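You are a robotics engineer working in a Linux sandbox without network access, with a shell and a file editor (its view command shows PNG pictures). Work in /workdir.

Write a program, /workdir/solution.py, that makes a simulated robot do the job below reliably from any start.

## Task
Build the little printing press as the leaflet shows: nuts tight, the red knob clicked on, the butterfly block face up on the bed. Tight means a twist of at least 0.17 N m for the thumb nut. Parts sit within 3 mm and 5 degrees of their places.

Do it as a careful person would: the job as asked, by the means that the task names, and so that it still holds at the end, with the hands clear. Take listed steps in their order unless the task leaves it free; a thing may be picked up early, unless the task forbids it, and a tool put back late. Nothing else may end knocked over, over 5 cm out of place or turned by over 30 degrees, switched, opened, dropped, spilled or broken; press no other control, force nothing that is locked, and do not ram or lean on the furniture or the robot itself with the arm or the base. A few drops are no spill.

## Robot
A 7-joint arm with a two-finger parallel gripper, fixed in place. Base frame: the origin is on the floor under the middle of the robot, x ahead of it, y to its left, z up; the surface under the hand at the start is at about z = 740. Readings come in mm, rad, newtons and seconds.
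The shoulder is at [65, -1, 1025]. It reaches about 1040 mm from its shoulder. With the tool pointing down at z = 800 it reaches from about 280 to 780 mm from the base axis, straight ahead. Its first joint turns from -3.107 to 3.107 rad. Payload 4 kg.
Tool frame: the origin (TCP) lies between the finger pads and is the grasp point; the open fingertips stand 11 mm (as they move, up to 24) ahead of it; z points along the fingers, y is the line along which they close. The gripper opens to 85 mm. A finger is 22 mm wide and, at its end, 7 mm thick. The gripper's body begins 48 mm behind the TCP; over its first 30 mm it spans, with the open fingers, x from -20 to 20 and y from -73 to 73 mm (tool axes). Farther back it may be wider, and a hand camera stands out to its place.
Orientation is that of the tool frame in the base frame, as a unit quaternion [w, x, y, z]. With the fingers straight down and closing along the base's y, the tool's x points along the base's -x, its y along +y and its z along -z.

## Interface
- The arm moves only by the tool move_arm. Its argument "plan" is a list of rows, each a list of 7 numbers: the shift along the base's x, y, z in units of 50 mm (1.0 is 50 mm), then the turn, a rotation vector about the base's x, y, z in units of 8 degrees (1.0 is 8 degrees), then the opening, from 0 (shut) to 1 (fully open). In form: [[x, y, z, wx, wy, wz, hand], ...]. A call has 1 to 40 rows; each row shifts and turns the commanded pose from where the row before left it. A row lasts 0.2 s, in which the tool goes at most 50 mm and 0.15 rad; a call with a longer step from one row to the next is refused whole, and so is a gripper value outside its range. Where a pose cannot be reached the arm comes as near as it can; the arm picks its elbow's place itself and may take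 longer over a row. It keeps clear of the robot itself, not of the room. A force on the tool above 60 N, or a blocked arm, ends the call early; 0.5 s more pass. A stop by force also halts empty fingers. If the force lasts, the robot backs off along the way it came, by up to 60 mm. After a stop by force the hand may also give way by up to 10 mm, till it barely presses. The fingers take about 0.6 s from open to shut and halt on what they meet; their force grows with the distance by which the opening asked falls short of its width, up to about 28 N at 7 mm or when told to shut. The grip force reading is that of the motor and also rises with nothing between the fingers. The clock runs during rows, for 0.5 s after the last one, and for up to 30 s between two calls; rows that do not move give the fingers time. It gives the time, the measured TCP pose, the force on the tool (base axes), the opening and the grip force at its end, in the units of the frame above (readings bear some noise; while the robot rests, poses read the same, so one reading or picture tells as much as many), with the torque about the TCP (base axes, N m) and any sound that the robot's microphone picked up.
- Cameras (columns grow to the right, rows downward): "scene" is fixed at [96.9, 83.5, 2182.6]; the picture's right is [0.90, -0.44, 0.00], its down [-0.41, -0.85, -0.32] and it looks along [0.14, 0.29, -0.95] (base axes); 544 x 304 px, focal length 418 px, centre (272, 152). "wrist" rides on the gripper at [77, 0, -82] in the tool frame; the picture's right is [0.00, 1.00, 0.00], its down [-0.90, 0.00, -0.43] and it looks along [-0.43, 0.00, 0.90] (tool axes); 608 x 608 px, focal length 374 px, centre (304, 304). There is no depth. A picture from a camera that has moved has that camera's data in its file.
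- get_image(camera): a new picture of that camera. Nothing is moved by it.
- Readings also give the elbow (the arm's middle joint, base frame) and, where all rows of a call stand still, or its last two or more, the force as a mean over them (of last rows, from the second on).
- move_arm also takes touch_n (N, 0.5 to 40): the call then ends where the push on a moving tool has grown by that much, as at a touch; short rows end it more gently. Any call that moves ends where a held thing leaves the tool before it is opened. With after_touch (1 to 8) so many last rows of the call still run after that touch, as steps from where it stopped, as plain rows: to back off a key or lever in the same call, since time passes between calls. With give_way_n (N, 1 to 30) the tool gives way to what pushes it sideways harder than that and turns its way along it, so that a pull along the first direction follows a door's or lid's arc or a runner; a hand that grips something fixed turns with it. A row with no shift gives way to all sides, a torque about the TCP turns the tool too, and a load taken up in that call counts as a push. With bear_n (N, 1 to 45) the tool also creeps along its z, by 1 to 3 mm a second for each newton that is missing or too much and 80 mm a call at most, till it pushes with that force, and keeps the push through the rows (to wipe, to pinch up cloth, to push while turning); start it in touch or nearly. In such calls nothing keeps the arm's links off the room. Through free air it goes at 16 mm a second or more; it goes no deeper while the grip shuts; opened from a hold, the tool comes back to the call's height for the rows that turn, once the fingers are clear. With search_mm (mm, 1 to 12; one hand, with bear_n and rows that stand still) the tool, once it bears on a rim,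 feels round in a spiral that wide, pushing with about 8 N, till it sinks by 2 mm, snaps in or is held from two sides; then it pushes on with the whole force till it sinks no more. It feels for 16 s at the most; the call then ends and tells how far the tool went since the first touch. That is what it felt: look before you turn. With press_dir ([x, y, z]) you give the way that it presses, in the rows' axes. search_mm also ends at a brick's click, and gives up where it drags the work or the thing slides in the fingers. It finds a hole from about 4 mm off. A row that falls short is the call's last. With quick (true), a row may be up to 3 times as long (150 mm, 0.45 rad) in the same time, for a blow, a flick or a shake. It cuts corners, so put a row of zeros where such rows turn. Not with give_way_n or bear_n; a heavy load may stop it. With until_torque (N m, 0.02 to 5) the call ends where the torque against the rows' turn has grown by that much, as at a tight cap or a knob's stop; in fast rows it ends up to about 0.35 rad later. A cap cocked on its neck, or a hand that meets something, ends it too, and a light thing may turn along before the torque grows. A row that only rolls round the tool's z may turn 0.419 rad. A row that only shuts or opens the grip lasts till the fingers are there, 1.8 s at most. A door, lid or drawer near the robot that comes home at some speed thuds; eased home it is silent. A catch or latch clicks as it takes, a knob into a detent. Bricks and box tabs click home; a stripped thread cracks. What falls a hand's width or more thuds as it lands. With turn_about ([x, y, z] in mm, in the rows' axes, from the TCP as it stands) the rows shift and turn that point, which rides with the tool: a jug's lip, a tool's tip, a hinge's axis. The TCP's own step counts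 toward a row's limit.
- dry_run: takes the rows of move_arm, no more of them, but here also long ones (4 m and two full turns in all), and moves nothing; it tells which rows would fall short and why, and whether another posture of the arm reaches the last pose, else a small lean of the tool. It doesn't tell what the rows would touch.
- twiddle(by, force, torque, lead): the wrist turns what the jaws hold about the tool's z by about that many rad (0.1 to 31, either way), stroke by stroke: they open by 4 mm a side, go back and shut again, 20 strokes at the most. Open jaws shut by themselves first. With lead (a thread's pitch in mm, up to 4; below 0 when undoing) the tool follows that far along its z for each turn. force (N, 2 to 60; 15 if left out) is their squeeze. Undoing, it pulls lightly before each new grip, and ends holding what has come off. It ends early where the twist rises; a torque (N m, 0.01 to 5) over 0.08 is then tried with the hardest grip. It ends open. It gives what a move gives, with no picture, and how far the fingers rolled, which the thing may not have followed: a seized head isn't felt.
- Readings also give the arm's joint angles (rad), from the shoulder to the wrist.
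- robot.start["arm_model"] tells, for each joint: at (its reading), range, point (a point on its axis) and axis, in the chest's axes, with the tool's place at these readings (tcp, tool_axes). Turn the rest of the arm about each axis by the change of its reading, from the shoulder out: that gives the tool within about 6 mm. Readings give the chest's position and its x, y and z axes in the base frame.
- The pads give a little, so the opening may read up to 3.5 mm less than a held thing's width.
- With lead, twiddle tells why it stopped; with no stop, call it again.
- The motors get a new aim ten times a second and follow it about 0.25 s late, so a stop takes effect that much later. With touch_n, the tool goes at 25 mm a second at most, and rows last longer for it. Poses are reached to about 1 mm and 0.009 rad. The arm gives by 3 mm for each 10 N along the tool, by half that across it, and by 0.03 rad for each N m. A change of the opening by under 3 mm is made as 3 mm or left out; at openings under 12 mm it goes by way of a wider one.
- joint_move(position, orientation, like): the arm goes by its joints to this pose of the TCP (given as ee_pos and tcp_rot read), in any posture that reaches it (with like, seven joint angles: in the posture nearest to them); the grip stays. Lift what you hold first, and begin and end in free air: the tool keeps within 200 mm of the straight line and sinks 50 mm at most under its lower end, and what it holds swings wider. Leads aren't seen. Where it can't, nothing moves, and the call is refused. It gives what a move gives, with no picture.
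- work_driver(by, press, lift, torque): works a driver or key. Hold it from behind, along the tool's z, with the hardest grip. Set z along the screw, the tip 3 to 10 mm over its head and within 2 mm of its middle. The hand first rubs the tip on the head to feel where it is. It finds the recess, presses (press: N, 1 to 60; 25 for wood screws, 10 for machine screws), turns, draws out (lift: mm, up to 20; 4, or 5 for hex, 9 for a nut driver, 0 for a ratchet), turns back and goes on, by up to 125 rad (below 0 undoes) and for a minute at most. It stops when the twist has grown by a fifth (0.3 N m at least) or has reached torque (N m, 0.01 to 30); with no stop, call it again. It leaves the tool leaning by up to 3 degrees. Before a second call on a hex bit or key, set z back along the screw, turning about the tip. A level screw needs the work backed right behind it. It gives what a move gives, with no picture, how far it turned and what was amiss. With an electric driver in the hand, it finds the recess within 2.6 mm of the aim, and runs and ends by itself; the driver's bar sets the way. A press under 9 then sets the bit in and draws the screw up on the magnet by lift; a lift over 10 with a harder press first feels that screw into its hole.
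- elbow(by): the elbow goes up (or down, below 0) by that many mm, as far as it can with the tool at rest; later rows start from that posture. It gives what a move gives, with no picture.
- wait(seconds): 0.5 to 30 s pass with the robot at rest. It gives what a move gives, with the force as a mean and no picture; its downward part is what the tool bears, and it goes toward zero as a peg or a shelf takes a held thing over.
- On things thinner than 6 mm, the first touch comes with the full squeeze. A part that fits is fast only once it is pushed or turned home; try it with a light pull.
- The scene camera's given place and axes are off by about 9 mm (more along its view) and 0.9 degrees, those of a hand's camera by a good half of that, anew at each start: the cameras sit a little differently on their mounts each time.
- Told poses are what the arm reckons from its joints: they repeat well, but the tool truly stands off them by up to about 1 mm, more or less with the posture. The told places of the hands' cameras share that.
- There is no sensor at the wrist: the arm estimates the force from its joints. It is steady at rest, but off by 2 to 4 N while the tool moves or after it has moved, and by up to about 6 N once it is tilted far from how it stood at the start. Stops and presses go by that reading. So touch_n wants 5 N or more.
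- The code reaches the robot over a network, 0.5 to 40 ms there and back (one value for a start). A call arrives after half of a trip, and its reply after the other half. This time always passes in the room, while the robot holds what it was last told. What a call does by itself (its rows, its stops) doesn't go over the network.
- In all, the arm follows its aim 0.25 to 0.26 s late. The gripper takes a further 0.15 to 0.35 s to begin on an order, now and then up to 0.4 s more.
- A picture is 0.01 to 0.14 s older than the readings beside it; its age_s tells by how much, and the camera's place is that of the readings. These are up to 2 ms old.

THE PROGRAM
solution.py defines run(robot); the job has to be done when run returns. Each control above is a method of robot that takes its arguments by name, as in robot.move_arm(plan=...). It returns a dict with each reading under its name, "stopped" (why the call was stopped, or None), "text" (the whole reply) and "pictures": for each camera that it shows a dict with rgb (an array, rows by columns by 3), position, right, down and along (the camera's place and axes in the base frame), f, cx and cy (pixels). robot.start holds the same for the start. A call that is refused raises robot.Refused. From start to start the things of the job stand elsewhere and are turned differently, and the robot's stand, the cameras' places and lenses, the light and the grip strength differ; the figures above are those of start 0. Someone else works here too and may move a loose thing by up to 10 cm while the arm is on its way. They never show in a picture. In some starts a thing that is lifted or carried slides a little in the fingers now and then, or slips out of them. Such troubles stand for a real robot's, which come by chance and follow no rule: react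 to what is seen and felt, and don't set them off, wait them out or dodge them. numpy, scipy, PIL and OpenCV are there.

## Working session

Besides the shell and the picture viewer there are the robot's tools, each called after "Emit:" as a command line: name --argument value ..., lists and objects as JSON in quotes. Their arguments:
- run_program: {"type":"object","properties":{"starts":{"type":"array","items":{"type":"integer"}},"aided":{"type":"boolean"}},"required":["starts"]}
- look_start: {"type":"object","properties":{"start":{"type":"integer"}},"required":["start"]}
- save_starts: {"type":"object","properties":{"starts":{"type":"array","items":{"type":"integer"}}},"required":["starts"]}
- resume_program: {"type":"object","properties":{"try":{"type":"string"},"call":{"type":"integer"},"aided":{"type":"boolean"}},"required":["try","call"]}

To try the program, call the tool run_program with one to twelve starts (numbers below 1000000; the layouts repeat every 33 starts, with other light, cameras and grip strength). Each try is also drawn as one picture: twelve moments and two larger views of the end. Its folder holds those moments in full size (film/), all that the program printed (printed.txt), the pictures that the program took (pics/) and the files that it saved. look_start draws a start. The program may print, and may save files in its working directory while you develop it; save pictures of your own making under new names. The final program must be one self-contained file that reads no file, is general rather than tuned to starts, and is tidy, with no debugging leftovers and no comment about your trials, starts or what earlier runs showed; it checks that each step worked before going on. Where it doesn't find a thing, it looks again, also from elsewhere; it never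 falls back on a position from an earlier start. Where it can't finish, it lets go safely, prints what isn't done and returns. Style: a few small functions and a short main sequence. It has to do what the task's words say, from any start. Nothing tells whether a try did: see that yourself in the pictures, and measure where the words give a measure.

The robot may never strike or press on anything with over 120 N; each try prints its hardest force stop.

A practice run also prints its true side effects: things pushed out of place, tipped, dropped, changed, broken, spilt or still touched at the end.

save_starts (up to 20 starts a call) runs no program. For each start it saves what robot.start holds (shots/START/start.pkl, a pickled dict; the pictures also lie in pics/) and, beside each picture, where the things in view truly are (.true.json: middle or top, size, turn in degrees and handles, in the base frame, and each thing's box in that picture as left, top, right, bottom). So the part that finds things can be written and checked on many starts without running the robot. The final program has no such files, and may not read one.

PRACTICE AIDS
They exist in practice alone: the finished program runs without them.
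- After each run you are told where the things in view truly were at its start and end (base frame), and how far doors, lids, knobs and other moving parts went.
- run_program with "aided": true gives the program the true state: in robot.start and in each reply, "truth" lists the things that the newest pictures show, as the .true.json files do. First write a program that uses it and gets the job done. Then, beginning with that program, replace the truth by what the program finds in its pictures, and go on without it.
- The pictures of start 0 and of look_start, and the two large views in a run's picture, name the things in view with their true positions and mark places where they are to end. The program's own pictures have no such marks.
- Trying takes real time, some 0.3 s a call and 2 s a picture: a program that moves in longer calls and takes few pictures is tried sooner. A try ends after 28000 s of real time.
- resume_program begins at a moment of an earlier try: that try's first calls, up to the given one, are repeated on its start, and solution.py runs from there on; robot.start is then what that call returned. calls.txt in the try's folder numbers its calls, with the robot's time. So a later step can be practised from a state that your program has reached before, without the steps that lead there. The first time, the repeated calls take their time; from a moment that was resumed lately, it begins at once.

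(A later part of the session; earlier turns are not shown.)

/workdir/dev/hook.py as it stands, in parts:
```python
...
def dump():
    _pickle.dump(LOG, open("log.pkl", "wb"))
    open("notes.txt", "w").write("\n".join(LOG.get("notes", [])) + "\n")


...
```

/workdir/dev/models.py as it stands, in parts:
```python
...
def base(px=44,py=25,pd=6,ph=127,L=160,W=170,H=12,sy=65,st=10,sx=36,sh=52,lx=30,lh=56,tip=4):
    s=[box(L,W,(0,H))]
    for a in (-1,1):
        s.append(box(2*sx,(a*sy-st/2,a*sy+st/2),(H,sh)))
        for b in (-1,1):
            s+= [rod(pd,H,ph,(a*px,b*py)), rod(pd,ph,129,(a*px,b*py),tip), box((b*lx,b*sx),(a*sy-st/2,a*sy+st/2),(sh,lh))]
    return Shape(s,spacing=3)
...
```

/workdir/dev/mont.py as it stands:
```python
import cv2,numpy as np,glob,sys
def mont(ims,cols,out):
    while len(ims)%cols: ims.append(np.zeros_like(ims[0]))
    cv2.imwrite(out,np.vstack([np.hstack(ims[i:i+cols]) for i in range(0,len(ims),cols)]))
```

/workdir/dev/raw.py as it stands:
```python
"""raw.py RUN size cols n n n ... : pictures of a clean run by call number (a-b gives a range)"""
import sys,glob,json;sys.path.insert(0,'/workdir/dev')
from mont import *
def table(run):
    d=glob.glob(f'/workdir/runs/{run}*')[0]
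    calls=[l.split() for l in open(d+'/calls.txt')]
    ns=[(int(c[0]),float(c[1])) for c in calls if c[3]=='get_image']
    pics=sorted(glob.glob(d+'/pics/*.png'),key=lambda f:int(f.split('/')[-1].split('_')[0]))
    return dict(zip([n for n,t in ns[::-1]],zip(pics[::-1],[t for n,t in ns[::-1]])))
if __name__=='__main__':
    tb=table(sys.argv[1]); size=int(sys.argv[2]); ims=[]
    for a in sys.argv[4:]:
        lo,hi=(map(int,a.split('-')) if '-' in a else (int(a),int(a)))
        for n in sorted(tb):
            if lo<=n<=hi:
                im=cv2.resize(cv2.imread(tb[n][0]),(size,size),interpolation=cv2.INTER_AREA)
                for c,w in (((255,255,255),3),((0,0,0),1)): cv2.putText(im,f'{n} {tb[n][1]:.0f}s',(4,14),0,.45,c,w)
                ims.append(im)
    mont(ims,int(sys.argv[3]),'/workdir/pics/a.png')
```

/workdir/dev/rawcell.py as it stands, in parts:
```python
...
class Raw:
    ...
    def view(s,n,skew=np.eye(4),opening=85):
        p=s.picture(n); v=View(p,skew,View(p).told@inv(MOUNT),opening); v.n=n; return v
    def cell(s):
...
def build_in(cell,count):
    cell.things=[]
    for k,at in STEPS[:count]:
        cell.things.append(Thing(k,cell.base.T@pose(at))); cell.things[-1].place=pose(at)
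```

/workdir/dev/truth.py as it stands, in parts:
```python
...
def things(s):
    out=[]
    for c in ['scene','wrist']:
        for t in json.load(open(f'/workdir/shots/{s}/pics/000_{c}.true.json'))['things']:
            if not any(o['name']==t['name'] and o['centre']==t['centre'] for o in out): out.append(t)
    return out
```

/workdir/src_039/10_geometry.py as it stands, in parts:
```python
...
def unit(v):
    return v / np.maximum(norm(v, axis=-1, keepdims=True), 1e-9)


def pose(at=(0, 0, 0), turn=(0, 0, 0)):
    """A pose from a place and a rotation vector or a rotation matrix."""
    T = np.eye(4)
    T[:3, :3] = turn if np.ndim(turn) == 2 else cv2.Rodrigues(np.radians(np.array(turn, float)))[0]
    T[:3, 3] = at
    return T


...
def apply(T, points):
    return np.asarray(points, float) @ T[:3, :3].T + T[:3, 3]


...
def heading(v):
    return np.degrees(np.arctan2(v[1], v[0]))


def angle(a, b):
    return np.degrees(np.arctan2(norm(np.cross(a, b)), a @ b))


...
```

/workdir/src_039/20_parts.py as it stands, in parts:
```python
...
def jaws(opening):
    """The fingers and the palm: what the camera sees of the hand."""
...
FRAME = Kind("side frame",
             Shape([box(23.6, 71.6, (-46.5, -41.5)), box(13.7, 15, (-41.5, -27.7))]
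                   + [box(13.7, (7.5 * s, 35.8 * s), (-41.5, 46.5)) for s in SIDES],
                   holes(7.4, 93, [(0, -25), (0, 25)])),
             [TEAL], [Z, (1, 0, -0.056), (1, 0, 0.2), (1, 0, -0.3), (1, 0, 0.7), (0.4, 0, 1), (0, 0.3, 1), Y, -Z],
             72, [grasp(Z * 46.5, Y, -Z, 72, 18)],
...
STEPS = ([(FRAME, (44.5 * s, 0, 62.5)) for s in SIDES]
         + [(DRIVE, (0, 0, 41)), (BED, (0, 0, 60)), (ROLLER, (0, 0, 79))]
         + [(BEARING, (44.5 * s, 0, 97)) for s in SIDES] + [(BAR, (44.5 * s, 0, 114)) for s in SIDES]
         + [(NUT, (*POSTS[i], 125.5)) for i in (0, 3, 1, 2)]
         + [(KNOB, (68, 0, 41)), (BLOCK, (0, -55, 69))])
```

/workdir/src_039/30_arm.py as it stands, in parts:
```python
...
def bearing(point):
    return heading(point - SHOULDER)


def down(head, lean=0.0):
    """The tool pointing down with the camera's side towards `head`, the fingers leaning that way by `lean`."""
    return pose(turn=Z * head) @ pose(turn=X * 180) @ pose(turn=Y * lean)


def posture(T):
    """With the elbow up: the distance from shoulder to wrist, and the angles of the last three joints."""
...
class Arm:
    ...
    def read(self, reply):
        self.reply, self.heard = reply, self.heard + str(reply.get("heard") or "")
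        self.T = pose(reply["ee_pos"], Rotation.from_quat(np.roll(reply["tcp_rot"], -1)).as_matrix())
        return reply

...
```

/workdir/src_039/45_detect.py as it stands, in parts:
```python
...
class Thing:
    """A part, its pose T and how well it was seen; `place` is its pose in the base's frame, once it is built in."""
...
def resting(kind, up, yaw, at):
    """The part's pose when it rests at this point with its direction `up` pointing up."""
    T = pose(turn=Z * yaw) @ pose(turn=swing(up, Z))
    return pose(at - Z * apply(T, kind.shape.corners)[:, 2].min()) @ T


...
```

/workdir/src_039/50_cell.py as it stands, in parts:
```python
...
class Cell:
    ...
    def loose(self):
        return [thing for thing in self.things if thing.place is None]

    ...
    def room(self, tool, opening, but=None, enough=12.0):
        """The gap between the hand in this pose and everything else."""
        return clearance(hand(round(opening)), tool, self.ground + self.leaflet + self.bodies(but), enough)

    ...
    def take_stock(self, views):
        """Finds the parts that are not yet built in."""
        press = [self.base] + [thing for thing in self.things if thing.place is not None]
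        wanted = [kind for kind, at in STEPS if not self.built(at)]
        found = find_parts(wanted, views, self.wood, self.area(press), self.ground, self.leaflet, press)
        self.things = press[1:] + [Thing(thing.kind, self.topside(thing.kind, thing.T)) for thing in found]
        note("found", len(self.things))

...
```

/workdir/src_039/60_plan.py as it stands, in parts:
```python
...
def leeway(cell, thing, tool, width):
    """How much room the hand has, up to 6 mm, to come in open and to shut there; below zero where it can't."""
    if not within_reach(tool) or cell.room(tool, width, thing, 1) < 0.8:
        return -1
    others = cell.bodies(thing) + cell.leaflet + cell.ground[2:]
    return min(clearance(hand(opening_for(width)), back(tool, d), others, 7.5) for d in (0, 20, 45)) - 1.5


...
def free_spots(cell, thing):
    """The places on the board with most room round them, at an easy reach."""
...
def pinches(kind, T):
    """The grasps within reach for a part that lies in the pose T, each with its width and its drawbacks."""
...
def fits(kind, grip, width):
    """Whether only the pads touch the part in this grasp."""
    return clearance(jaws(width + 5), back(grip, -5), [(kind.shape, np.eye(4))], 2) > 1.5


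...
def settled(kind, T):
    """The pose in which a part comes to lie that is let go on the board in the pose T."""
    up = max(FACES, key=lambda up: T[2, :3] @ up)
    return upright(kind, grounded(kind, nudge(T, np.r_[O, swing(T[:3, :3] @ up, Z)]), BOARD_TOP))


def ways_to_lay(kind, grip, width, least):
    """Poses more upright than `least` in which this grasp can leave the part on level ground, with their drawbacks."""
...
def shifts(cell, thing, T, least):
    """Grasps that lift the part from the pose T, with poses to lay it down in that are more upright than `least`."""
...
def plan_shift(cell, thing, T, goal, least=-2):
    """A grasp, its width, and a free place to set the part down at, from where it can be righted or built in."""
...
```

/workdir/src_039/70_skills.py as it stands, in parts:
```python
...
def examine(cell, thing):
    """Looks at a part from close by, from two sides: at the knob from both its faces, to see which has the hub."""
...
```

Emit:
run_program --starts '[337,338,339,340,341,342,343,344,345,346]'

```text
start 337: the program ran to its end; ended at 1715 s after 550 calls; force stops 0; side effects: none; picture: runs/040_start337/film.png
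truly, at the start (base frame, mm): press base middle [325.0, 312.0, 813.0], turned 139.0 degrees; side frame middle [234.0, 528.0, 795.0], turned 115.0 degrees; bearing block middle [228.0, 746.0, 751.0], turned 169.0 degrees; bridge bar middle [45.0, 450.0, 754.0], turned 95.0 degrees; side frame middle [684.0, 163.0, 795.0], turned 137.0 degrees; bearing block middle [551.0, 298.0, 760.0], turned -180.0 degrees; bridge bar middle [531.0, 196.0, 754.0], turned -16.0 degrees; drive roller middle [454.0, 149.0, 774.0], turned -136.0 degrees; top roller middle [125.0, 478.0, 774.0], turned -136.0 degrees; press bed middle [231.0, 407.0, 753.0], turned -43.0 degrees; butterfly printing block middle [366.0, 151.0, 754.0], turned -92.0 degrees; thumb nut middle [127.0, 549.0, 755.0], turned 76.0 degrees; thumb nut middle [272.0, 694.0, 752.0], turned -97.0 degrees; thumb nut middle [426.0, 107.0, 755.0], turned 179.0 degrees; thumb nut middle [635.0, 288.0, 755.0], turned 169.0 degrees; drive knob middle [552.0, 53.0, 781.0], turned -135.0 degrees
truly, at the end (base frame, mm): press base middle [325.0, 312.0, 813.0], turned 139.0 degrees; side frame middle [359.0, 283.0, 811.0], turned -41.0 degrees; bearing block middle [292.0, 341.0, 846.0], turned 139.0 degrees; bridge bar middle [292.0, 341.0, 863.0], turned 139.0 degrees; side frame middle [291.0, 341.0, 811.0], turned -41.0 degrees; bearing block middle [359.0, 283.0, 846.0], turned 139.0 degrees; bridge bar middle [359.0, 283.0, 863.0], turned -41.0 degrees; drive roller middle [319.0, 317.0, 790.0], turned 50.0 degrees; top roller middle [326.0, 312.0, 828.0], turned -131.0 degrees; press bed middle [326.0, 312.0, 809.0], turned -41.0 degrees; butterfly printing block middle [361.0, 354.0, 818.0], turned 140.0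 degrees; thumb nut middle [275.0, 322.0, 874.0], turned 32.0 degrees; thumb nut middle [307.0, 360.0, 874.0], turned 76.0 degrees; thumb nut middle [375.0, 302.0, 874.0], turned 164.0 degrees; thumb nut middle [342.0, 264.0, 874.0], turned 155.0 degrees; drive knob middle [274.0, 355.0, 790.0], turned 50.0 degrees

start 338: the program ran to its end; ended at 1777 s after 548 calls; force stops 0; side effects: none; picture: runs/040_start338/film.png
truly, at the start (base frame, mm): press base middle [471.0, 36.0, 813.0], turned -5.0 degrees; side frame middle [550.0, 171.0, 795.0], turned 75.0 degrees; bearing block middle [284.0, 276.0, 751.0], turned 163.0 degrees; bridge bar middle [644.0, 280.0, 747.0], turned 163.0 degrees; side frame middle [560.0, -184.0, 795.0], turned -21.0 degrees; bearing block middle [483.0, -273.0, 760.0], turned 88.0 degrees; bridge bar middle [526.0, -334.0, 754.0], turned -150.0 degrees; drive roller middle [377.0, -166.0, 774.0], turned 179.0 degrees; top roller middle [376.0, 300.0, 774.0], turned 179.0 degrees; press bed middle [385.0, 190.0, 753.0], turned 89.0 degrees; butterfly printing block middle [474.0, -179.0, 754.0], turned 35.0 degrees; thumb nut middle [462.0, 424.0, 755.0], turned -79.0 degrees; thumb nut middle [600.0, 299.0, 755.0], turned -2.0 degrees; thumb nut middle [532.0, -272.0, 755.0], turned 170.0 degrees; thumb nut middle [582.0, -336.0, 755.0], turned -1.0 degrees; drive knob middle [377.0, -303.0, 781.0], turned 180.0 degrees
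truly, at the end (base frame, mm): press base middle [471.0, 36.0, 813.0], turned -5.0 degrees; side frame middle [426.0, 40.0, 811.0], turned -5.0 degrees; bearing block middle [426.0, 40.0, 846.0], turned 176.0 degrees; bridge bar middle [426.0, 40.0, 863.0], turned -5.0 degrees; side frame middle [516.0, 33.0, 811.0], turned -5.0 degrees; bearing block middle [516.0, 33.0, 846.0], turned 175.0 degrees; bridge bar middle [516.0, 33.0, 863.0], turned -5.0 degrees; drive roller middle [479.0, 36.0, 790.0], turned -95.0 degrees; top roller middle [470.0, 36.0, 828.0], turned 85.0 degrees; press bed middle [471.0, 37.0, 809.0], turned 175.0 degrees; butterfly printing block middle [466.0, -19.0, 818.0], turned -5.0 degrees; thumb nut middle [429.0, 65.0, 874.0], turned -131.0 degrees; thumb nut middle [517.0, 57.0, 874.0], turned -23.0 degrees; thumb nut middle [424.0, 15.0, 874.0], turned 179.0 degrees; thumb nut middle [513.0, 7.0, 874.0], turned 3.0 degrees; drive knob middle [538.0, 31.0, 790.0], turned -95.0 degrees

start 339: the program ran to its end; ended at 1761 s after 609 calls; force stops 0; side effects: none; picture: runs/040_start339/film.png
truly, at the start (base frame, mm): press base middle [390.0, 375.0, 813.0], turned -45.0 degrees; side frame middle [375.0, 542.0, 795.0], turned -96.0 degrees; bearing block middle [191.0, 304.0, 760.0], turned 42.0 degrees; bridge bar middle [145.0, 689.0, 753.0], turned 165.0 degrees; side frame middle [528.0, 312.0, 795.0], turned -65.0 degrees; bearing block middle [465.0, 243.0, 760.0], turned -148.0 degrees; bridge bar middle [682.0, 216.0, 754.0], turned 148.0 degrees; drive roller middle [454.0, 149.0, 774.0], turned -135.0 degrees; top roller middle [125.0, 478.0, 774.0], turned -136.0 degrees; press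 bed middle [242.0, 438.0, 753.0], turned -37.0 degrees; butterfly printing block middle [407.0, 87.0, 754.0], turned 77.0 degrees; thumb nut middle [149.0, 552.0, 755.0], turned 167.0 degrees; thumb nut middle [732.0, 200.0, 755.0], turned 4.0 degrees; thumb nut middle [566.0, 192.0, 755.0], turned 49.0 degrees; drive knob middle [552.0, 53.0, 781.0], turned -135.0 degrees; press board middle [368.0, 354.0, 753.0], turned -45.0 degrees
truly, at the end (base frame, mm): press base middle [390.0, 375.0, 813.0], turned -45.0 degrees; side frame middle [359.0, 407.0, 811.0], turned -45.0 degrees; bearing block middle [422.0, 343.0, 846.0], turned -45.0 degrees; bridge bar middle [358.0, 407.0, 863.0], turned 135.0 degrees; side frame middle [422.0, 344.0, 811.0], turned 135.0 degrees; bearing block middle [359.0, 407.0, 846.0], turned -45.0 degrees; bridge bar middle [422.0, 344.0, 863.0], turned 135.0 degrees; drive roller middle [394.0, 371.0, 790.0], turned -135.0 degrees; top roller middle [389.0, 376.0, 828.0], turned -135.0 degrees; press bed middle [390.0, 376.0, 809.0], turned -45.0 degrees; butterfly printing block middle [352.0, 337.0, 818.0], turned -45.0 degrees; thumb nut middle [376.0, 425.0, 874.0], turned 116.0 degrees; thumb nut middle [340.0, 389.0, 874.0], turned 119.0 degrees; thumb nut middle [403.0, 326.0, 874.0], turned 14.0 degrees; thumb nut middle [439.0, 362.0, 874.0], turned 62.0 degrees; drive knob middle [436.0, 330.0, 790.0], turned -135.0 degrees

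start 340: the program ran to its end; ended at 1717 s after 561 calls; force stops 0; side effects: none; picture: runs/040_start340/film.png
truly, at the start (base frame, mm): press base middle [319.0, 446.0, 813.0], turned -45.0 degrees; side frame middle [356.0, 590.0, 795.0], turned -111.0 degrees; bearing block middle [98.0, 578.0, 760.0], turned 107.0 degrees; bridge bar middle [111.0, 709.0, 754.0], turned 163.0 degrees; side frame middle [472.0, 413.0, 795.0], turned 117.0 degrees; bearing block middle [609.0, 271.0, 760.0], turned -95.0 degrees; bridge bar middle [628.0, 225.0, 754.0], turned 144.0 degrees; drive roller middle [384.0, 220.0, 774.0], turned -135.0 degrees; top roller middle [54.0, 549.0, 774.0], turned -135.0 degrees; press bed middle [160.0, 478.0, 753.0], turned -43.0 degrees; butterfly printing block middle [387.0, 329.0, 754.0], turned 39.0 degrees; thumb nut middle [43.0, 745.0, 751.0], turned 47.0 degrees; thumb nut middle [197.0, 727.0, 755.0], turned 78.0 degrees; thumb nut middle [384.0, 128.0, 755.0], turned 9.0 degrees; thumb nut middle [544.0, 260.0, 755.0], turned 170.0 degrees; drive knob middle [481.0, 123.0, 781.0], turned -135.0 degrees
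truly, at the end (base frame, mm): press base middle [319.0, 446.0, 813.0], turned -45.0 degrees; side frame middle [288.0, 478.0, 811.0], turned -45.0 degrees; bearing block middle [288.0, 478.0, 846.0], turned 135.0 degrees; bridge bar middle [287.0, 478.0, 863.0], turned 135.0 degrees; side frame middle [351.0, 415.0, 811.0], turned 135.0 degrees; bearing block middle [351.0, 416.0, 846.0], turned -45.0 degrees; bridge bar middle [351.0, 415.0, 863.0], turned 135.0 degrees; drive roller middle [324.0, 442.0, 790.0], turned -135.0 degrees; top roller middle [320.0, 446.0, 828.0], turned -135.0 degrees; press bed middle [319.0, 446.0, 809.0], turned -45.0 degrees; butterfly printing block middle [280.0, 407.0, 818.0], turned -45.0 degrees; thumb nut middle [305.0, 495.0, 874.0], turned 146.0 degrees; thumb nut middle [270.0, 460.0, 874.0], turned -115.0 degrees; thumb nut middle [333.0, 397.0, 874.0], turned 21.0 degrees; thumb nut middle [368.0, 432.0, 874.0], turned -176.0 degrees; drive knob middle [366.0, 401.0, 790.0], turned -135.0 degrees

start 341: the program ran to its end; ended at 1845 s after 650 calls; force stops 0; side effects: none; picture: runs/040_start341/film.png
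truly, at the start (base frame, mm): press base middle [462.0, 452.0, 813.0], turned -45.0 degrees; side frame middle [352.0, 667.0, 795.0], turned 174.0 degrees; bearing block middle [157.0, 490.0, 760.0], turned 141.0 degrees; bridge bar middle [235.0, 799.0, 747.0], turned -136.0 degrees; side frame middle [626.0, 358.0, 795.0], turned 95.0 degrees; bearing block middle [662.0, 230.0, 760.0], turned -24.0 degrees; bridge bar middle [581.0, 90.0, 754.0], turned 37.0 degrees; drive roller middle [526.0, 225.0, 774.0], turned -136.0 degrees; top roller middle [198.0, 556.0, 774.0], turned -136.0 degrees; press bed middle [303.0, 484.0, 753.0], turned -43.0 degrees; butterfly printing block middle [718.0, 340.0, 754.0], turned 84.0 degrees; thumb nut middle [141.0, 614.0, 755.0], turned -149.0 degrees; thumb nut middle [298.0, 380.0, 755.0], turned 175.0 degrees; thumb nut middle [502.0, 147.0, 755.0], turned -102.0 degrees; thumb nut middle [749.0, 219.0, 755.0], turned -110.0 degrees; drive knob middle [622.0, 128.0, 781.0], turned -136.0 degrees
truly, at the end (base frame, mm): press base middle [462.0, 452.0, 813.0], turned -45.0 degrees; side frame middle [432.0, 484.0, 811.0], turned -45.0 degrees; bearing block middle [432.0, 484.0, 846.0], turned 135.0 degrees; bridge bar middle [431.0, 483.0, 863.0], turned 134.0 degrees; side frame middle [494.0, 420.0, 811.0], turned -45.0 degrees; bearing block middle [494.0, 420.0, 846.0], turned -45.0 degrees; bridge bar middle [494.0, 420.0, 863.0], turned 135.0 degrees; drive roller middle [467.0, 448.0, 790.0], turned -135.0 degrees; top roller middle [463.0, 453.0, 828.0], turned -135.0 degrees; press bed middle [463.0, 452.0, 809.0], turned -46.0 degrees; butterfly printing block middle [424.0, 413.0, 818.0], turned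 -46.0 degrees; thumb nut middle [449.0, 501.0, 874.0], turned 161.0 degrees; thumb nut middle [413.0, 466.0, 874.0], turned 156.0 degrees; thumb nut middle [511.0, 438.0, 874.0], turned -90.0 degrees; thumb nut middle [476.0, 403.0, 874.0], turned -109.0 degrees; press board middle [441.0, 431.0, 753.0], turned -45.0 degrees

start 342: the program ran to its end; ended at 2042 s after 1129 calls; force stops 0; side effects: none; picture: runs/040_start342/film.png
truly, at the start (base frame, mm): press base middle [363.0, 327.0, 813.0], turned 139.0 degrees; side frame middle [435.0, 521.0, 795.0], turned -153.0 degrees; bearing block middle [144.0, 698.0, 750.0], turned 51.0 degrees; bridge bar middle [283.0, 659.0, 754.0], turned -100.0 degrees; side frame middle [551.0, 334.0, 795.0], turned -146.0 degrees; bearing block middle [636.0, 274.0, 760.0], turned -57.0 degrees; bridge bar middle [545.0, 149.0, 754.0], turned 136.0 degrees; drive roller middle [456.0, 138.0, 774.0], turned -137.0 degrees; top roller middle [135.0, 476.0, 774.0], turned -137.0 degrees; press bed middle [238.0, 402.0, 753.0], turned -44.0 degrees; butterfly printing block middle [506.0, 218.0, 754.0], turned 87.0 degrees; thumb nut middle [134.0, 652.0, 755.0], turned 85.0 degrees; thumb nut middle [218.0, 274.0, 755.0], turned 33.0 degrees; thumb nut middle [486.0, 21.0, 755.0], turned -140.0 degrees; thumb nut middle [685.0, 222.0, 755.0], turned -92.0 degrees; drive knob middle [551.0, 40.0, 781.0], turned -137.0 degrees
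truly, at the end (base frame, mm): press base middle [363.0, 327.0, 813.0], turned 139.0 degrees; side frame middle [216.0, 522.0, 759.0], turned -137.0 degrees; bearing block middle [144.0, 698.0, 750.0], turned 51.0 degrees; bridge bar middle [283.0, 659.0, 754.0], turned -100.0 degrees; side frame middle [397.0, 297.0, 811.0], turned 139.0 degrees; bearing block middle [636.0, 274.0, 760.0], turned -57.0 degrees; bridge bar middle [545.0, 149.0, 754.0], turned 136.0 degrees; drive roller middle [457.0, 138.0, 774.0], turned -136.0 degrees; top roller middle [135.0, 476.0, 774.0], turned -135.0 degrees; press bed middle [239.0, 403.0, 753.0], turned -44.0 degrees; butterfly printing block middle [506.0, 218.0, 754.0], turned 87.0 degrees; thumb nut middle [134.0, 652.0, 755.0], turned 85.0 degrees; thumb nut middle [218.0, 274.0, 755.0], turned 33.0 degrees; thumb nut middle [486.0, 21.0, 755.0], turned -140.0 degrees; thumb nut middle [685.0, 222.0, 755.0], turned -92.0 degrees; drive knob middle [551.0, 40.0, 781.0], turned -137.0 degrees
Stopped: stopped in row 1: the held thing left the tool; the commanded pose is now the measured one. Not done: side frame, drive roller, bed, top roller, bearing block, bearing block, bridge bar, bridge bar, thumb nut, thumb nut, thumb nut, thumb nut, knob, butterfly block

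start 343: the program ran to its end; ended at 1912 s after 691 calls; force stops 0; side effects: none; picture: runs/040_start343/film.png
truly, at the start (base frame, mm): press base middle [380.0, 375.0, 813.0], turned -45.0 degrees; side frame middle [274.0, 587.0, 795.0], turned 37.0 degrees; bearing block middle [162.0, 510.0, 760.0], turned -100.0 degrees; bridge bar middle [200.0, 761.0, 747.0], turned 167.0 degrees; side frame middle [594.0, 267.0, 795.0], turned 75.0 degrees; bearing block middle [674.0, 156.0, 760.0], turned 55.0 degrees; bridge bar middle [697.0, 222.0, 754.0], turned -171.0 degrees; drive roller middle [444.0, 148.0, 774.0], turned -136.0 degrees; top roller middle [115.0, 479.0, 774.0], turned -136.0 degrees; press bed middle [221.0, 407.0, 753.0], turned -43.0 degrees; butterfly printing block middle [516.0, 202.0, 754.0], turned 54.0 degrees; thumb nut middle [68.0, 605.0, 755.0], turned -170.0 degrees; thumb nut middle [66.0, 404.0, 752.0], turned 73.0 degrees; thumb nut middle [343.0, 147.0, 755.0], turned 127.0 degrees; thumb nut middle [488.0, 22.0, 755.0], turned 99.0 degrees; drive knob middle [541.0, 52.0, 781.0], turned -135.0 degrees
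truly, at the end (base frame, mm): press base middle [380.0, 375.0, 813.0], turned -45.0 degrees; side frame middle [348.0, 407.0, 811.0], turned 136.0 degrees; bearing block middle [349.0, 407.0, 846.0], turned 136.0 degrees; bridge bar middle [349.0, 407.0, 863.0], turned -45.0 degrees; side frame middle [411.0, 344.0, 811.0], turned -47.0 degrees; bearing block middle [411.0, 344.0, 846.0], turned 133.0 degrees; bridge bar middle [410.0, 343.0, 863.0], turned 134.0 degrees; drive roller middle [385.0, 371.0, 790.0], turned -135.0 degrees; top roller middle [380.0, 376.0, 828.0], turned -135.0 degrees; press bed middle [380.0, 375.0, 809.0], turned -45.0 degrees; butterfly printing block middle [341.0, 336.0, 818.0], turned -45.0 degrees; thumb nut middle [393.0, 326.0, 874.0], turned 139.0 degrees; thumb nut middle [366.0, 424.0, 874.0], turned 67.0 degrees; thumb nut middle [331.0, 389.0, 874.0], turned 142.0 degrees; thumb nut middle [429.0, 361.0, 874.0], turned 101.0 degrees; drive knob middle [426.0, 329.0, 790.0], turned -135.0 degrees

start 344: the program ran to its end; ended at 1814 s after 597 calls; force stops 0; side effects: none; picture: runs/040_start344/film.png
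truly, at the start (base frame, mm): press base middle [429.0, 489.0, 813.0], turned -43.0 degrees; side frame middle [339.0, 647.0, 795.0], turned -64.0 degrees; bearing block middle [161.0, 520.0, 760.0], turned 138.0 degrees; bridge bar middle [286.0, 791.0, 754.0], turned -34.0 degrees; side frame middle [615.0, 431.0, 795.0], turned -39.0 degrees; bearing block middle [590.0, 464.0, 760.0], turned -38.0 degrees; bridge bar middle [714.0, 252.0, 754.0], turned -38.0 degrees; drive roller middle [500.0, 264.0, 774.0], turned -132.0 degrees; top roller middle [162.0, 584.0, 774.0], turned -134.0 degrees; press bed middle [269.0, 516.0, 753.0], turned -41.0 degrees; butterfly printing block middle [529.0, 397.0, 754.0], turned 6.0 degrees; thumb nut middle [97.0, 647.0, 755.0], turned 36.0 degrees; thumb nut middle [196.0, 758.0, 755.0], turned -144.0 degrees; thumb nut middle [638.0, 263.0, 755.0], turned 132.0 degrees; thumb nut middle [555.0, 104.0, 755.0], turned 83.0 degrees; drive knob middle [600.0, 171.0, 781.0], turned -134.0 degrees
truly, at the end (base frame, mm): press base middle [429.0, 489.0, 813.0], turned -43.0 degrees; side frame middle [397.0, 520.0, 811.0], turned 136.0 degrees; bearing block middle [462.0, 459.0, 846.0], turned 137.0 degrees; bridge bar middle [397.0, 520.0, 863.0], turned 137.0 degrees; side frame middle [462.0, 459.0, 811.0], turned 137.0 degrees; bearing block middle [398.0, 520.0, 846.0], turned -44.0 degrees; bridge bar middle [461.0, 459.0, 863.0], turned -43.0 degrees; drive roller middle [434.0, 485.0, 790.0], turned -134.0 degrees; top roller middle [429.0, 490.0, 828.0], turned -133.0 degrees; press bed middle [429.0, 489.0, 809.0], turned -44.0 degrees; butterfly printing block middle [392.0, 450.0, 818.0], turned -44.0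 degrees; thumb nut middle [414.0, 538.0, 874.0], turned -12.0 degrees; thumb nut middle [380.0, 501.0, 874.0], turned 178.0 degrees; thumb nut middle [479.0, 477.0, 874.0], turned 145.0 degrees; thumb nut middle [444.0, 440.0, 874.0], turned 95.0 degrees; press board middle [409.0, 467.0, 753.0], turned -43.0 degrees

start 345: the program ran to its end; ended at 1788 s after 629 calls; force stops 0; side effects: none; picture: runs/040_start345/film.png
truly, at the start (base frame, mm): press base middle [319.0, 517.0, 813.0], turned -45.0 degrees; side frame middle [403.0, 612.0, 795.0], turned 35.0 degrees; bearing block middle [145.0, 855.0, 760.0], turned 171.0 degrees; bridge bar middle [19.0, 549.0, 754.0], turned 3.0 degrees; side frame middle [491.0, 438.0, 795.0], turned -15.0 degrees; bearing block middle [520.0, 372.0, 760.0], turned -81.0 degrees; bridge bar middle [598.0, 266.0, 754.0], turned 112.0 degrees; drive roller middle [384.0, 290.0, 774.0], turned -135.0 degrees; top roller middle [54.0, 620.0, 774.0], turned -135.0 degrees; press bed middle [248.0, 631.0, 753.0], turned -44.0 degrees; butterfly printing block middle [390.0, 383.0, 754.0], turned -23.0 degrees; thumb nut middle [-1.0, 794.0, 746.0], turned 57.0 degrees; thumb nut middle [206.0, 766.0, 755.0], turned 46.0 degrees; thumb nut middle [402.0, 177.0, 755.0], turned -177.0 degrees; thumb nut middle [497.0, 271.0, 755.0], turned -35.0 degrees; drive knob middle [481.0, 194.0, 781.0], turned -135.0 degrees
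truly, at the end (base frame, mm): press base middle [319.0, 517.0, 813.0], turned -45.0 degrees; side frame middle [287.0, 549.0, 811.0], turned 135.0 degrees; bearing block middle [351.0, 486.0, 846.0], turned 135.0 degrees; bridge bar middle [288.0, 548.0, 863.0], turned -45.0 degrees; side frame middle [351.0, 485.0, 811.0], turned 135.0 degrees; bearing block middle [287.0, 549.0, 846.0], turned -45.0 degrees; bridge bar middle [351.0, 485.0, 863.0], turned 135.0 degrees; drive roller middle [325.0, 511.0, 790.0], turned -135.0 degrees; top roller middle [320.0, 517.0, 828.0], turned -135.0 degrees; press bed middle [319.0, 517.0, 809.0], turned -45.0 degrees; butterfly printing block middle [280.0, 478.0, 818.0], turned -45.0 degrees; thumb nut middle [305.0, 566.0, 874.0], turned -151.0 degrees; thumb nut middle [270.0, 531.0, 874.0], turned 33.0 degrees; thumb nut middle [333.0, 468.0, 874.0], turned -166.0 degrees; thumb nut middle [368.0, 503.0, 874.0], turned -19.0 degrees; drive knob middle [366.0, 469.0, 790.0], turned -136.0 degrees

start 346: the program ran to its end; ended at 1787 s after 540 calls; force stops 0; side effects: none; picture: runs/040_start346/film.png
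truly, at the start (base frame, mm): press base middle [524.0, -79.0, 813.0], turned -89.0 degrees; side frame middle [521.0, 111.0, 795.0], turned 169.0 degrees; bearing block middle [437.0, 185.0, 760.0], turned 52.0 degrees; bridge bar middle [637.0, 316.0, 745.0], turned 29.0 degrees; side frame middle [295.0, -213.0, 795.0], turned 159.0 degrees; bearing block middle [456.0, -211.0, 760.0], turned 54.0 degrees; bridge bar middle [544.0, -406.0, 754.0], turned -157.0 degrees; drive roller middle [361.0, -266.0, 774.0], turned -179.0 degrees; top roller middle [356.0, 200.0, 774.0], turned 180.0 degrees; press bed middle [381.0, 76.0, 753.0], turned -87.0 degrees; butterfly printing block middle [430.0, -271.0, 754.0], turned 179.0 degrees; thumb nut middle [482.0, 292.0, 755.0], turned -77.0 degrees; thumb nut middle [309.0, 155.0, 755.0], turned -39.0 degrees; thumb nut middle [580.0, -212.0, 755.0], turned 17.0 degrees; thumb nut middle [307.0, -439.0, 755.0], turned 34.0 degrees; drive knob middle [363.0, -402.0, 781.0], turned -180.0 degrees
truly, at the end (base frame, mm): press base middle [524.0, -78.0, 813.0], turned -89.0 degrees; side frame middle [524.0, -34.0, 811.0], turned 91.0 degrees; bearing block middle [526.0, -122.0, 846.0], turned 91.0 degrees; bridge bar middle [524.0, -34.0, 863.0], turned -89.0 degrees; side frame middle [526.0, -123.0, 811.0], turned 91.0 degrees; bearing block middle [523.0, -33.0, 846.0], turned 91.0 degrees; bridge bar middle [526.0, -123.0, 863.0], turned -89.0 degrees; top roller middle [524.0, -79.0, 828.0], turned 1.0 degrees; press bed middle [526.0, -78.0, 809.0], turned -89.0 degrees; butterfly printing block middle [469.0, -80.0, 818.0], turned -89.0 degrees; thumb nut middle [548.0, -33.0, 874.0], turned -124.0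 degrees; thumb nut middle [550.0, -122.0, 874.0], turned -113.0 degrees; thumb nut middle [498.0, -34.0, 874.0], turned 27.0 degrees; thumb nut middle [500.0, -123.0, 874.0], turned 105.0 degrees; drive knob middle [527.0, -144.0, 790.0], turned -179.0 degrees; press board middle [443.0, -58.0, 753.0], turned -89.0 degrees
```

View /workdir/runs/040_start342/film.png

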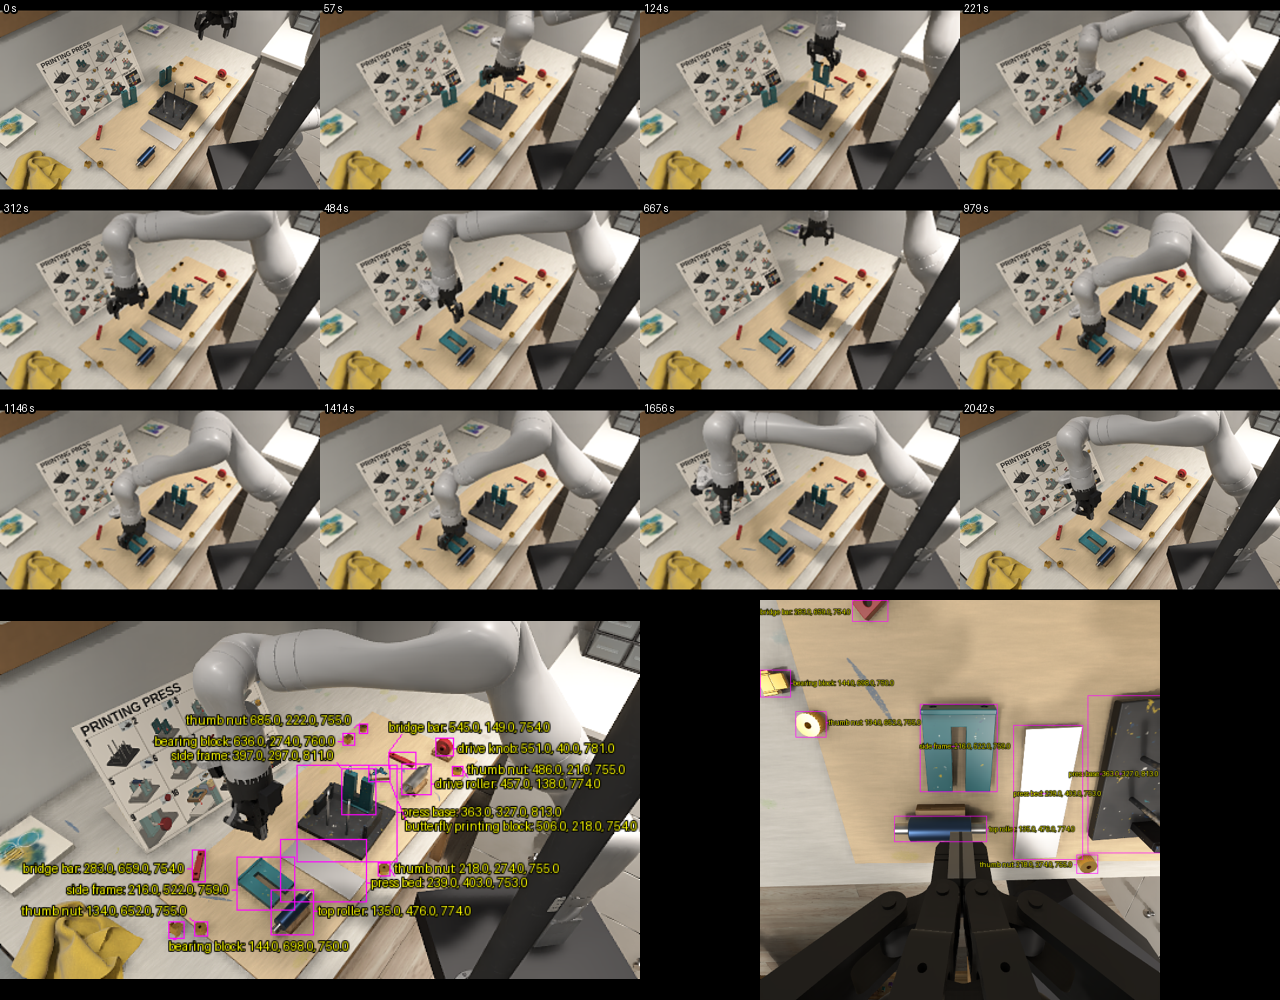

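```bash
cd /workdir; ls runs/040_start342; cut -c1-200 runs/040_start342/calls.txt | sed -n '38,230p' | awk '{$3="";print}' | cut -c1-150 | grep -v "^$" | head -200
```

```text
calls.txt
film
film.png
pics
printed.txt
solution.py
38 104.5  move_arm
39 104.6  get_image
40 108.5  move_arm
41 108.6  get_image
42 111.6  move_arm
43 113.1  move_arm
44 113.2  get_image
45 114.0  move_arm
46 116.2  move_arm
47 117.7  move_arm
48 119.3  move_arm
49 120.6  move_arm
50 124.0  move_arm
51 124.0  get_image
52 125.8  move_arm
53 131.0  move_arm
54 132.6  move_arm
55 134.1  move_arm
56 134.8  move_arm
57 138.2  move_arm
58 138.2  get_image
59 140.8  move_arm
60 140.9  get_image
61 144.8  move_arm
62 144.9  get_image
63 148.6  move_arm
64 150.1  move_arm
65 150.2  get_image
66 151.0  move_arm
67 153.2  move_arm
68 155.3  move_arm
69 156.8  move_arm
70 158.1  move_arm
71 161.7  move_arm
72 161.7  get_image
73 163.7  move_arm
74 163.7  get_image
75 166.1  move_arm
76 166.1  get_image
77 168.4  move_arm
78 168.5  get_image
79 170.4  move_arm
80 170.5  get_image
81 173.4  move_arm
82 173.5  get_image
83 176.0  move_arm
84 176.1  get_image
85 178.0  move_arm
86 178.1  get_image
87 180.0  move_arm
88 180.1  get_image
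89 182.6  move_arm
90 182.7  get_image
91 207.8  move_arm
92 207.8  get_image
93 211.8  move_arm
94 211.9  get_image
95 218.1  move_arm
96 220.6  move_arm
97 220.7  get_image
98 221.5  move_arm
99 223.7  move_arm
100 225.5  move_arm
101 227.0  move_arm
102 228.5  move_arm
103 234.6  move_arm
104 237.4  move_arm
105 237.4  get_image
106 238.3  move_arm
107 240.4  move_arm
108 241.9  move_arm
109 243.5  move_arm
110 244.6  move_arm
111 246.1  move_arm
112 246.2  get_image
113 250.1  move_arm
114 250.2  get_image
115 255.6  move_arm
116 258.4  move_arm
117 258.4  get_image
118 259.2  move_arm
119 261.5  move_arm
120 263.5  move_arm
121 265.0  move_arm
122 266.4  move_arm
123 267.1  move_arm
124 269.9  move_arm
125 269.9  get_image
126 270.8  move_arm
127 272.6  move_arm
128 273.9  move_arm
129 275.4  move_arm
130 277.3  move_arm
131 278.9  move_arm
132 278.9  get_image
133 283.6  move_arm
134 283.7  get_image
135 289.8  move_arm
136 292.5  move_arm
137 292.5  get_image
138 293.4  move_arm
139 295.6  move_arm
140 297.3  move_arm
141 298.9  move_arm
142 300.2  move_arm
143 301.1  move_arm
144 303.8  move_arm
145 303.9  get_image
146 304.8  move_arm
147 306.6  move_arm
148 308.1  move_arm
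149 309.6  move_arm
150 310.8  move_arm
151 312.3  move_arm
152 312.4  get_image
153 316.3  move_arm
154 316.4  get_image
155 322.0  move_arm
156 324.8  move_arm
157 324.8  get_image
158 325.6  move_arm
159 327.9  move_arm
160 329.4  move_arm
161 330.9  move_arm
162 332.3  move_arm
163 333.0  move_arm
164 335.8  move_arm
165 335.8  get_image
166 336.8  move_arm
167 338.9  move_arm
168 340.4  move_arm
169 342.0  move_arm
170 343.3  move_arm
171 344.8  move_arm
172 344.8  get_image
173 348.8  move_arm
174 348.8  get_image
175 354.8  move_arm
176 357.5  move_arm
177 357.6  get_image
178 358.4  move_arm
179 360.6  move_arm
180 362.2  move_arm
181 363.7  move_arm
182 365.4  move_arm
183 368.3  move_arm
184 368.4  get_image
185 370.3  move_arm
186 370.4  get_image
187 372.7  move_arm
188 372.8  get_image
189 375.1  move_arm
190 375.2  get_image
191 377.1  move_arm
192 377.2  get_image
193 380.2  move_arm
194 380.2  get_image
195 382.8  move_arm
196 382.8  get_image
197 384.8  move_arm
198 384.8  get_image
199 386.8  move_arm
200 386.8  get_image
201 389.4  move_arm
202 389.4  get_image
203 412.4  move_arm
204 412.5  get_image
205 416.4  move_arm
206 416.5  get_image
207 422.4  move_arm
208 425.1  move_arm
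209 425.2  get_image
210 426.1  move_arm
211 428.3  move_arm
212 430.5  move_arm
213 432.1  move_arm
214 433.4  move_arm
215 434.1  move_arm
216 436.9  move_arm
217 436.9  get_image
218 437.8  move_arm
219 439.9  move_arm
220 441.5  move_arm
221 443.0  move_arm
222 444.1  move_arm
223 445.7  move_arm
224 445.7  get_image
225 449.7  move_arm
226 449.7  get_image
227 456.4  move_arm
228 459.1  move_arm
229 459.2  get_image
230 460.1  move_arm
```

```bash
cd /workdir && python dev/raw.py 040_start342 320 4 65 72 92 97 105 112 117 125 132 137 145 152 157 165 177 184
```

```text
(no output)
```

View /workdir/pics/a.png

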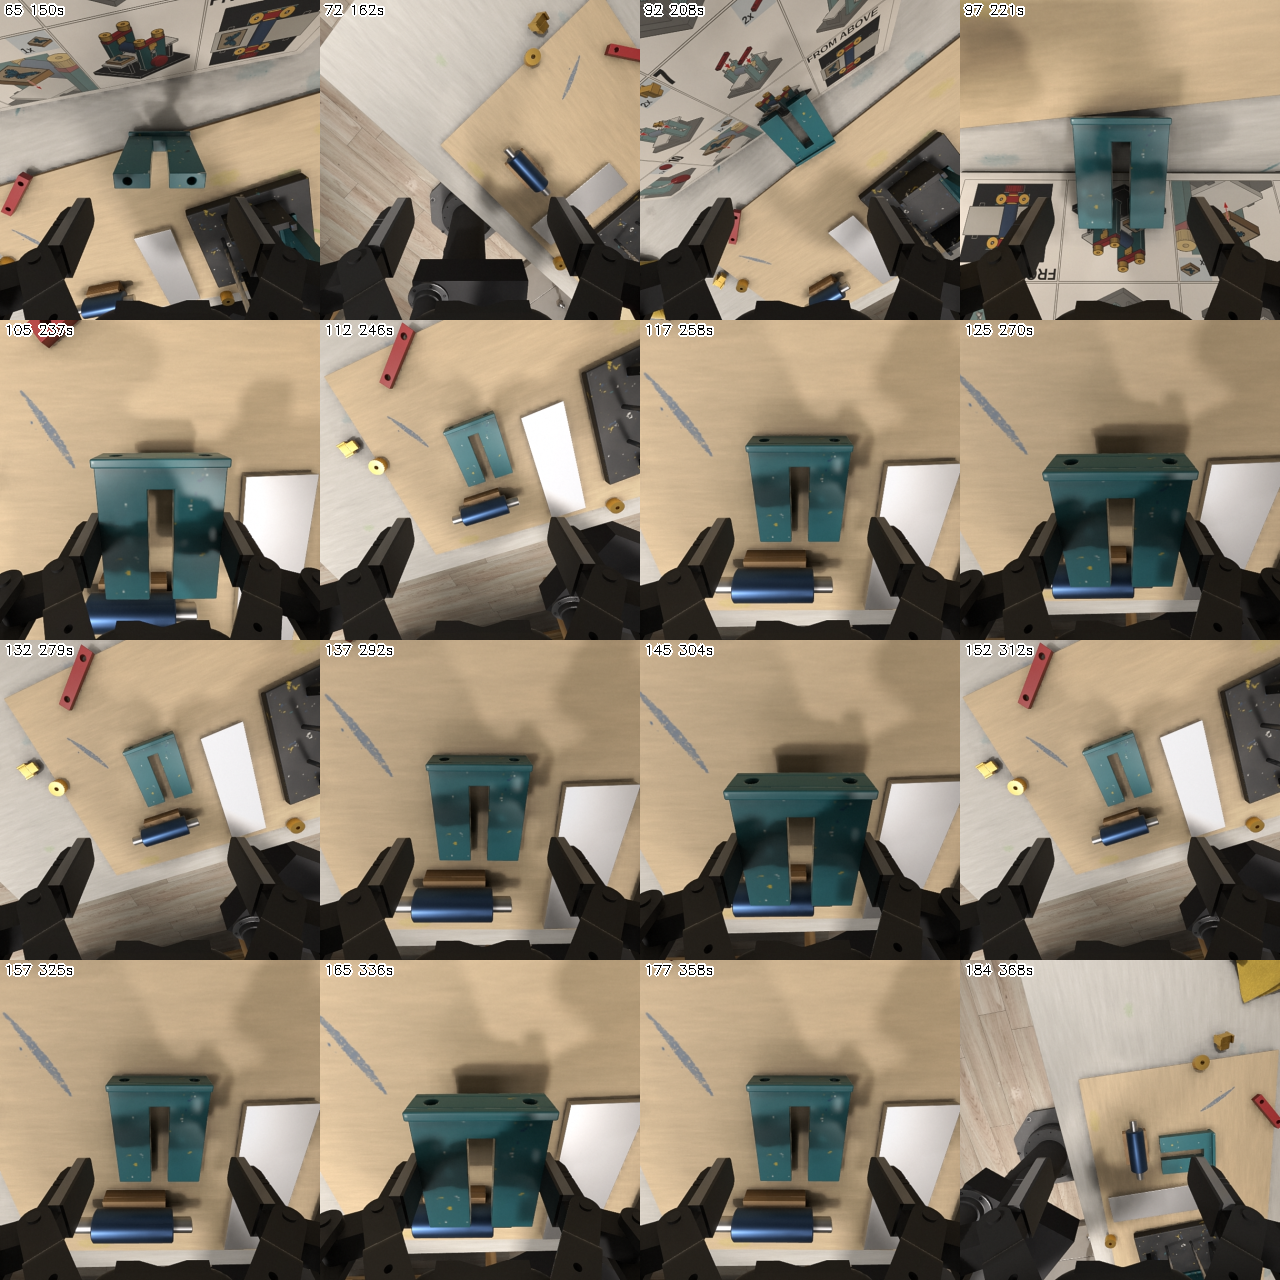

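```bash
cd /workdir && cat > dev/t_fr.py <<'E'
exec(open('/workdir/dev/rawcell.py').read())
import time,os
r=Raw('040_start342'); cell=r.cell(); build_in(cell,1)
f='/tmp/st342.pkl'
if not os.path.exists(f):
    cell.take_stock([r.view(n,cell.skew) for n in r.ns if 184<=n<=202])
    pickle.dump([(t.kind.name,t.T) for t in cell.loose()],open(f,'wb')); cell.things=cell.things[:1]
cell.things+=[Thing(_ALL[n],T) for n,T in pickle.load(open(f,'rb'))]
th=[t for t in cell.loose() if t.kind is FRAME][0]
vs=[r.view(n,cell.skew) for n in (204,206)]
it=iter(vs); cell.look=lambda *a: next(it)
examine(cell,th); print(th.T.round(2))
goal=cell.base.T@pose(STEPS[1][1])
if __name__=='__main__':
    t0=time.time(); p=plan_shift(cell,th,th.T,goal); print(time.time()-t0)
    print(p[1],p[2].round(2),(th.T@p[0]).round(2))
    print('righting from here',[(w,round(angle((th.T@g)[:3,2],-Z)),round(rest[2,2],2)) for g,w,rest in islice(shifts(cell,th,th.T,0.5),12)])
    ly=settled(FRAME,p[2]); print(ly.round(2))
    print('righting from planned',[(w,round(angle((ly@g)[:3,2],-Z)),round(rest[2,2],2),round(leeway(cell,th,ly@g,w),1),round(apply(ly@g,jaws(w).corners)[:,2].min()-749,1)) for g,w,rest in islice(shifts(cell,th,ly,0.5),12)])
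    print([np.round(s) for s in free_spots(cell,th)])
E
OMP_NUM_THREADS=1 python dev/t_fr.py
```

```text
   note found 15
   note examine side frame side frame 0.75 413 [0.2 0.3 0.7] 95
   note likenesses [(413, 0, 0), (412, 0, 0), (167, 2, 0)]
   note levelled 5 0.75 0.63
[[ -0.05  -0.69  -0.72 215.44]
 [ -0.06   0.73  -0.68 519.49]
 [  1.     0.01  -0.08 759.62]
 [  0.     0.     0.     1.  ]]
2.2464942932128906
72 [[ -0.    -0.69  -0.73 216.26]
 [  0.     0.73  -0.69 519.6 ]
 [  1.    -0.     0.   760.77]
 [  0.     0.     0.     1.  ]] [[  0.73   0.69  -0.   215.48]
 [  0.69  -0.73   0.   519.46]
 [  0.    -0.01  -1.   767.56]
 [  0.     0.     0.     1.  ]]
righting from here []
[[  0.    -0.69  -0.73 216.26]
 [  0.     0.73  -0.69 519.6 ]
 [  1.    -0.     0.   760.8 ]
 [  0.     0.     0.     1.  ]]
righting from planned [(72, 30, np.float64(1.0), 6.0, np.float64(2.0)), (72, 30, np.float64(1.0), 6.0, np.float64(2.0))]
[array([216., 520., 749.]), array([540., 310., 749.]), array([178., 559., 749.]), array([256., 550., 749.]), array([333., 527., 749.])]
```

```bash
cd /workdir && cat > dev/t_fr2.py <<'E'
__name__='x'
exec(open('/workdir/dev/t_fr.py').read())
T=th.T; kind=FRAME
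seen=set()
for grip,width,cost in pinches(kind,T):
    lay=list(ways_to_lay(kind,grip,width,0.5))
    if not lay or width!=72: continue
    low=apply(T@grip,jaws(width).corners)[:,2].min()-749
    if low<0.5: continue
    print(round(angle((T@grip)[:3,2],-Z)),np.round(grip[:3,3],1),'low',round(low,1),'fits',fits(kind,grip,width),'room',round(cell.room(T@grip,width,th,5),1),'leeway',round(leeway(cell,th,T@grip,width),1))
E
OMP_NUM_THREADS=1 python dev/t_fr2.py | tail -n +9 | head -60
```

```text
(no output)
```

```bash
cd /workdir && cat > dev/t_fr2.py <<'E'
__name__='x'
exec(open('/workdir/dev/t_fr.py').read())
kind=FRAME
for T in (th.T,settled(kind,th.T),resting(kind,unit(np.array([1,0,-.056])),heading(th.T[:3,2])-90,th.T[:3,3]*(1,1,0)+Z*749)):
  print(np.round(T[:3,2],2)); out={}
  for grip,width,cost in pinches(kind,T):
    if width!=72: continue
    lean=round(angle((T@grip)[:3,2],-Z)*np.sign(-(T@grip)[:3,2]@T[:3,2]))
    lay=list(ways_to_lay(kind,grip,width,0.5))
    low=apply(T@grip,jaws(width).corners)[:,2].min()-749
    o=out.setdefault(lean,[0,0,0,0,0]); o[0]+=1
    if not lay: continue
    o[1]+=1
    if low<1: continue
    o[2]+=1
    if not fits(kind,grip,width): continue
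    o[3]+=1
    o[4]+=leeway(cell,th,T@grip,width)>0
  print({k:v for k,v in sorted(out.items()) if k>10})
for lean in (25,30,35,40,45):
    print(lean,np.round(posture(pose(th.T[:3,3])@down(bearing(th.T[:3,3])-30,lean))))
E
OMP_NUM_THREADS=1 python dev/t_fr2.py | tail -n +9 | head -60
```

```text
{15: [120, 0, 0, 0, 0], 20: [120, 0, 0, 0, 0], 25: [120, 0, 0, 0, 0], 30: [120, 0, 0, 0, 0]}
[-0.73 -0.69 -0.  ]
{15: [120, 0, 0, 0, 0], 20: [120, 0, 0, 0, 0], 25: [120, 0, 0, 0, 0], 30: [120, 111, 67, 67, 67]}
[ 0.69 -0.73 -0.06]
{15: [120, 0, 0, 0, 0], 20: [120, 0, 0, 0, 0], 25: [120, 0, 0, 0, 0], 30: [120, 0, 0, 0, 0], 35: [120, 118, 36, 36, np.int64(27)], 40: [120, 120, 34, 34, np.int64(17)], 45: [120, 120, 26, 26, np.int64(8)], 50: [120, 120, 28, 28, 0], 55: [120, 120, 26, 26, 0], 60: [120, 120, 26, 26, 0]}
25 [ 434.   70.   16. -105.]
30 [ 416.   96.   19. -133.]
35 [ 399.  112.   25. -152.]
40 [ 384.  121.   32. -163.]
45 [ 372.  126.   40. -171.]
```

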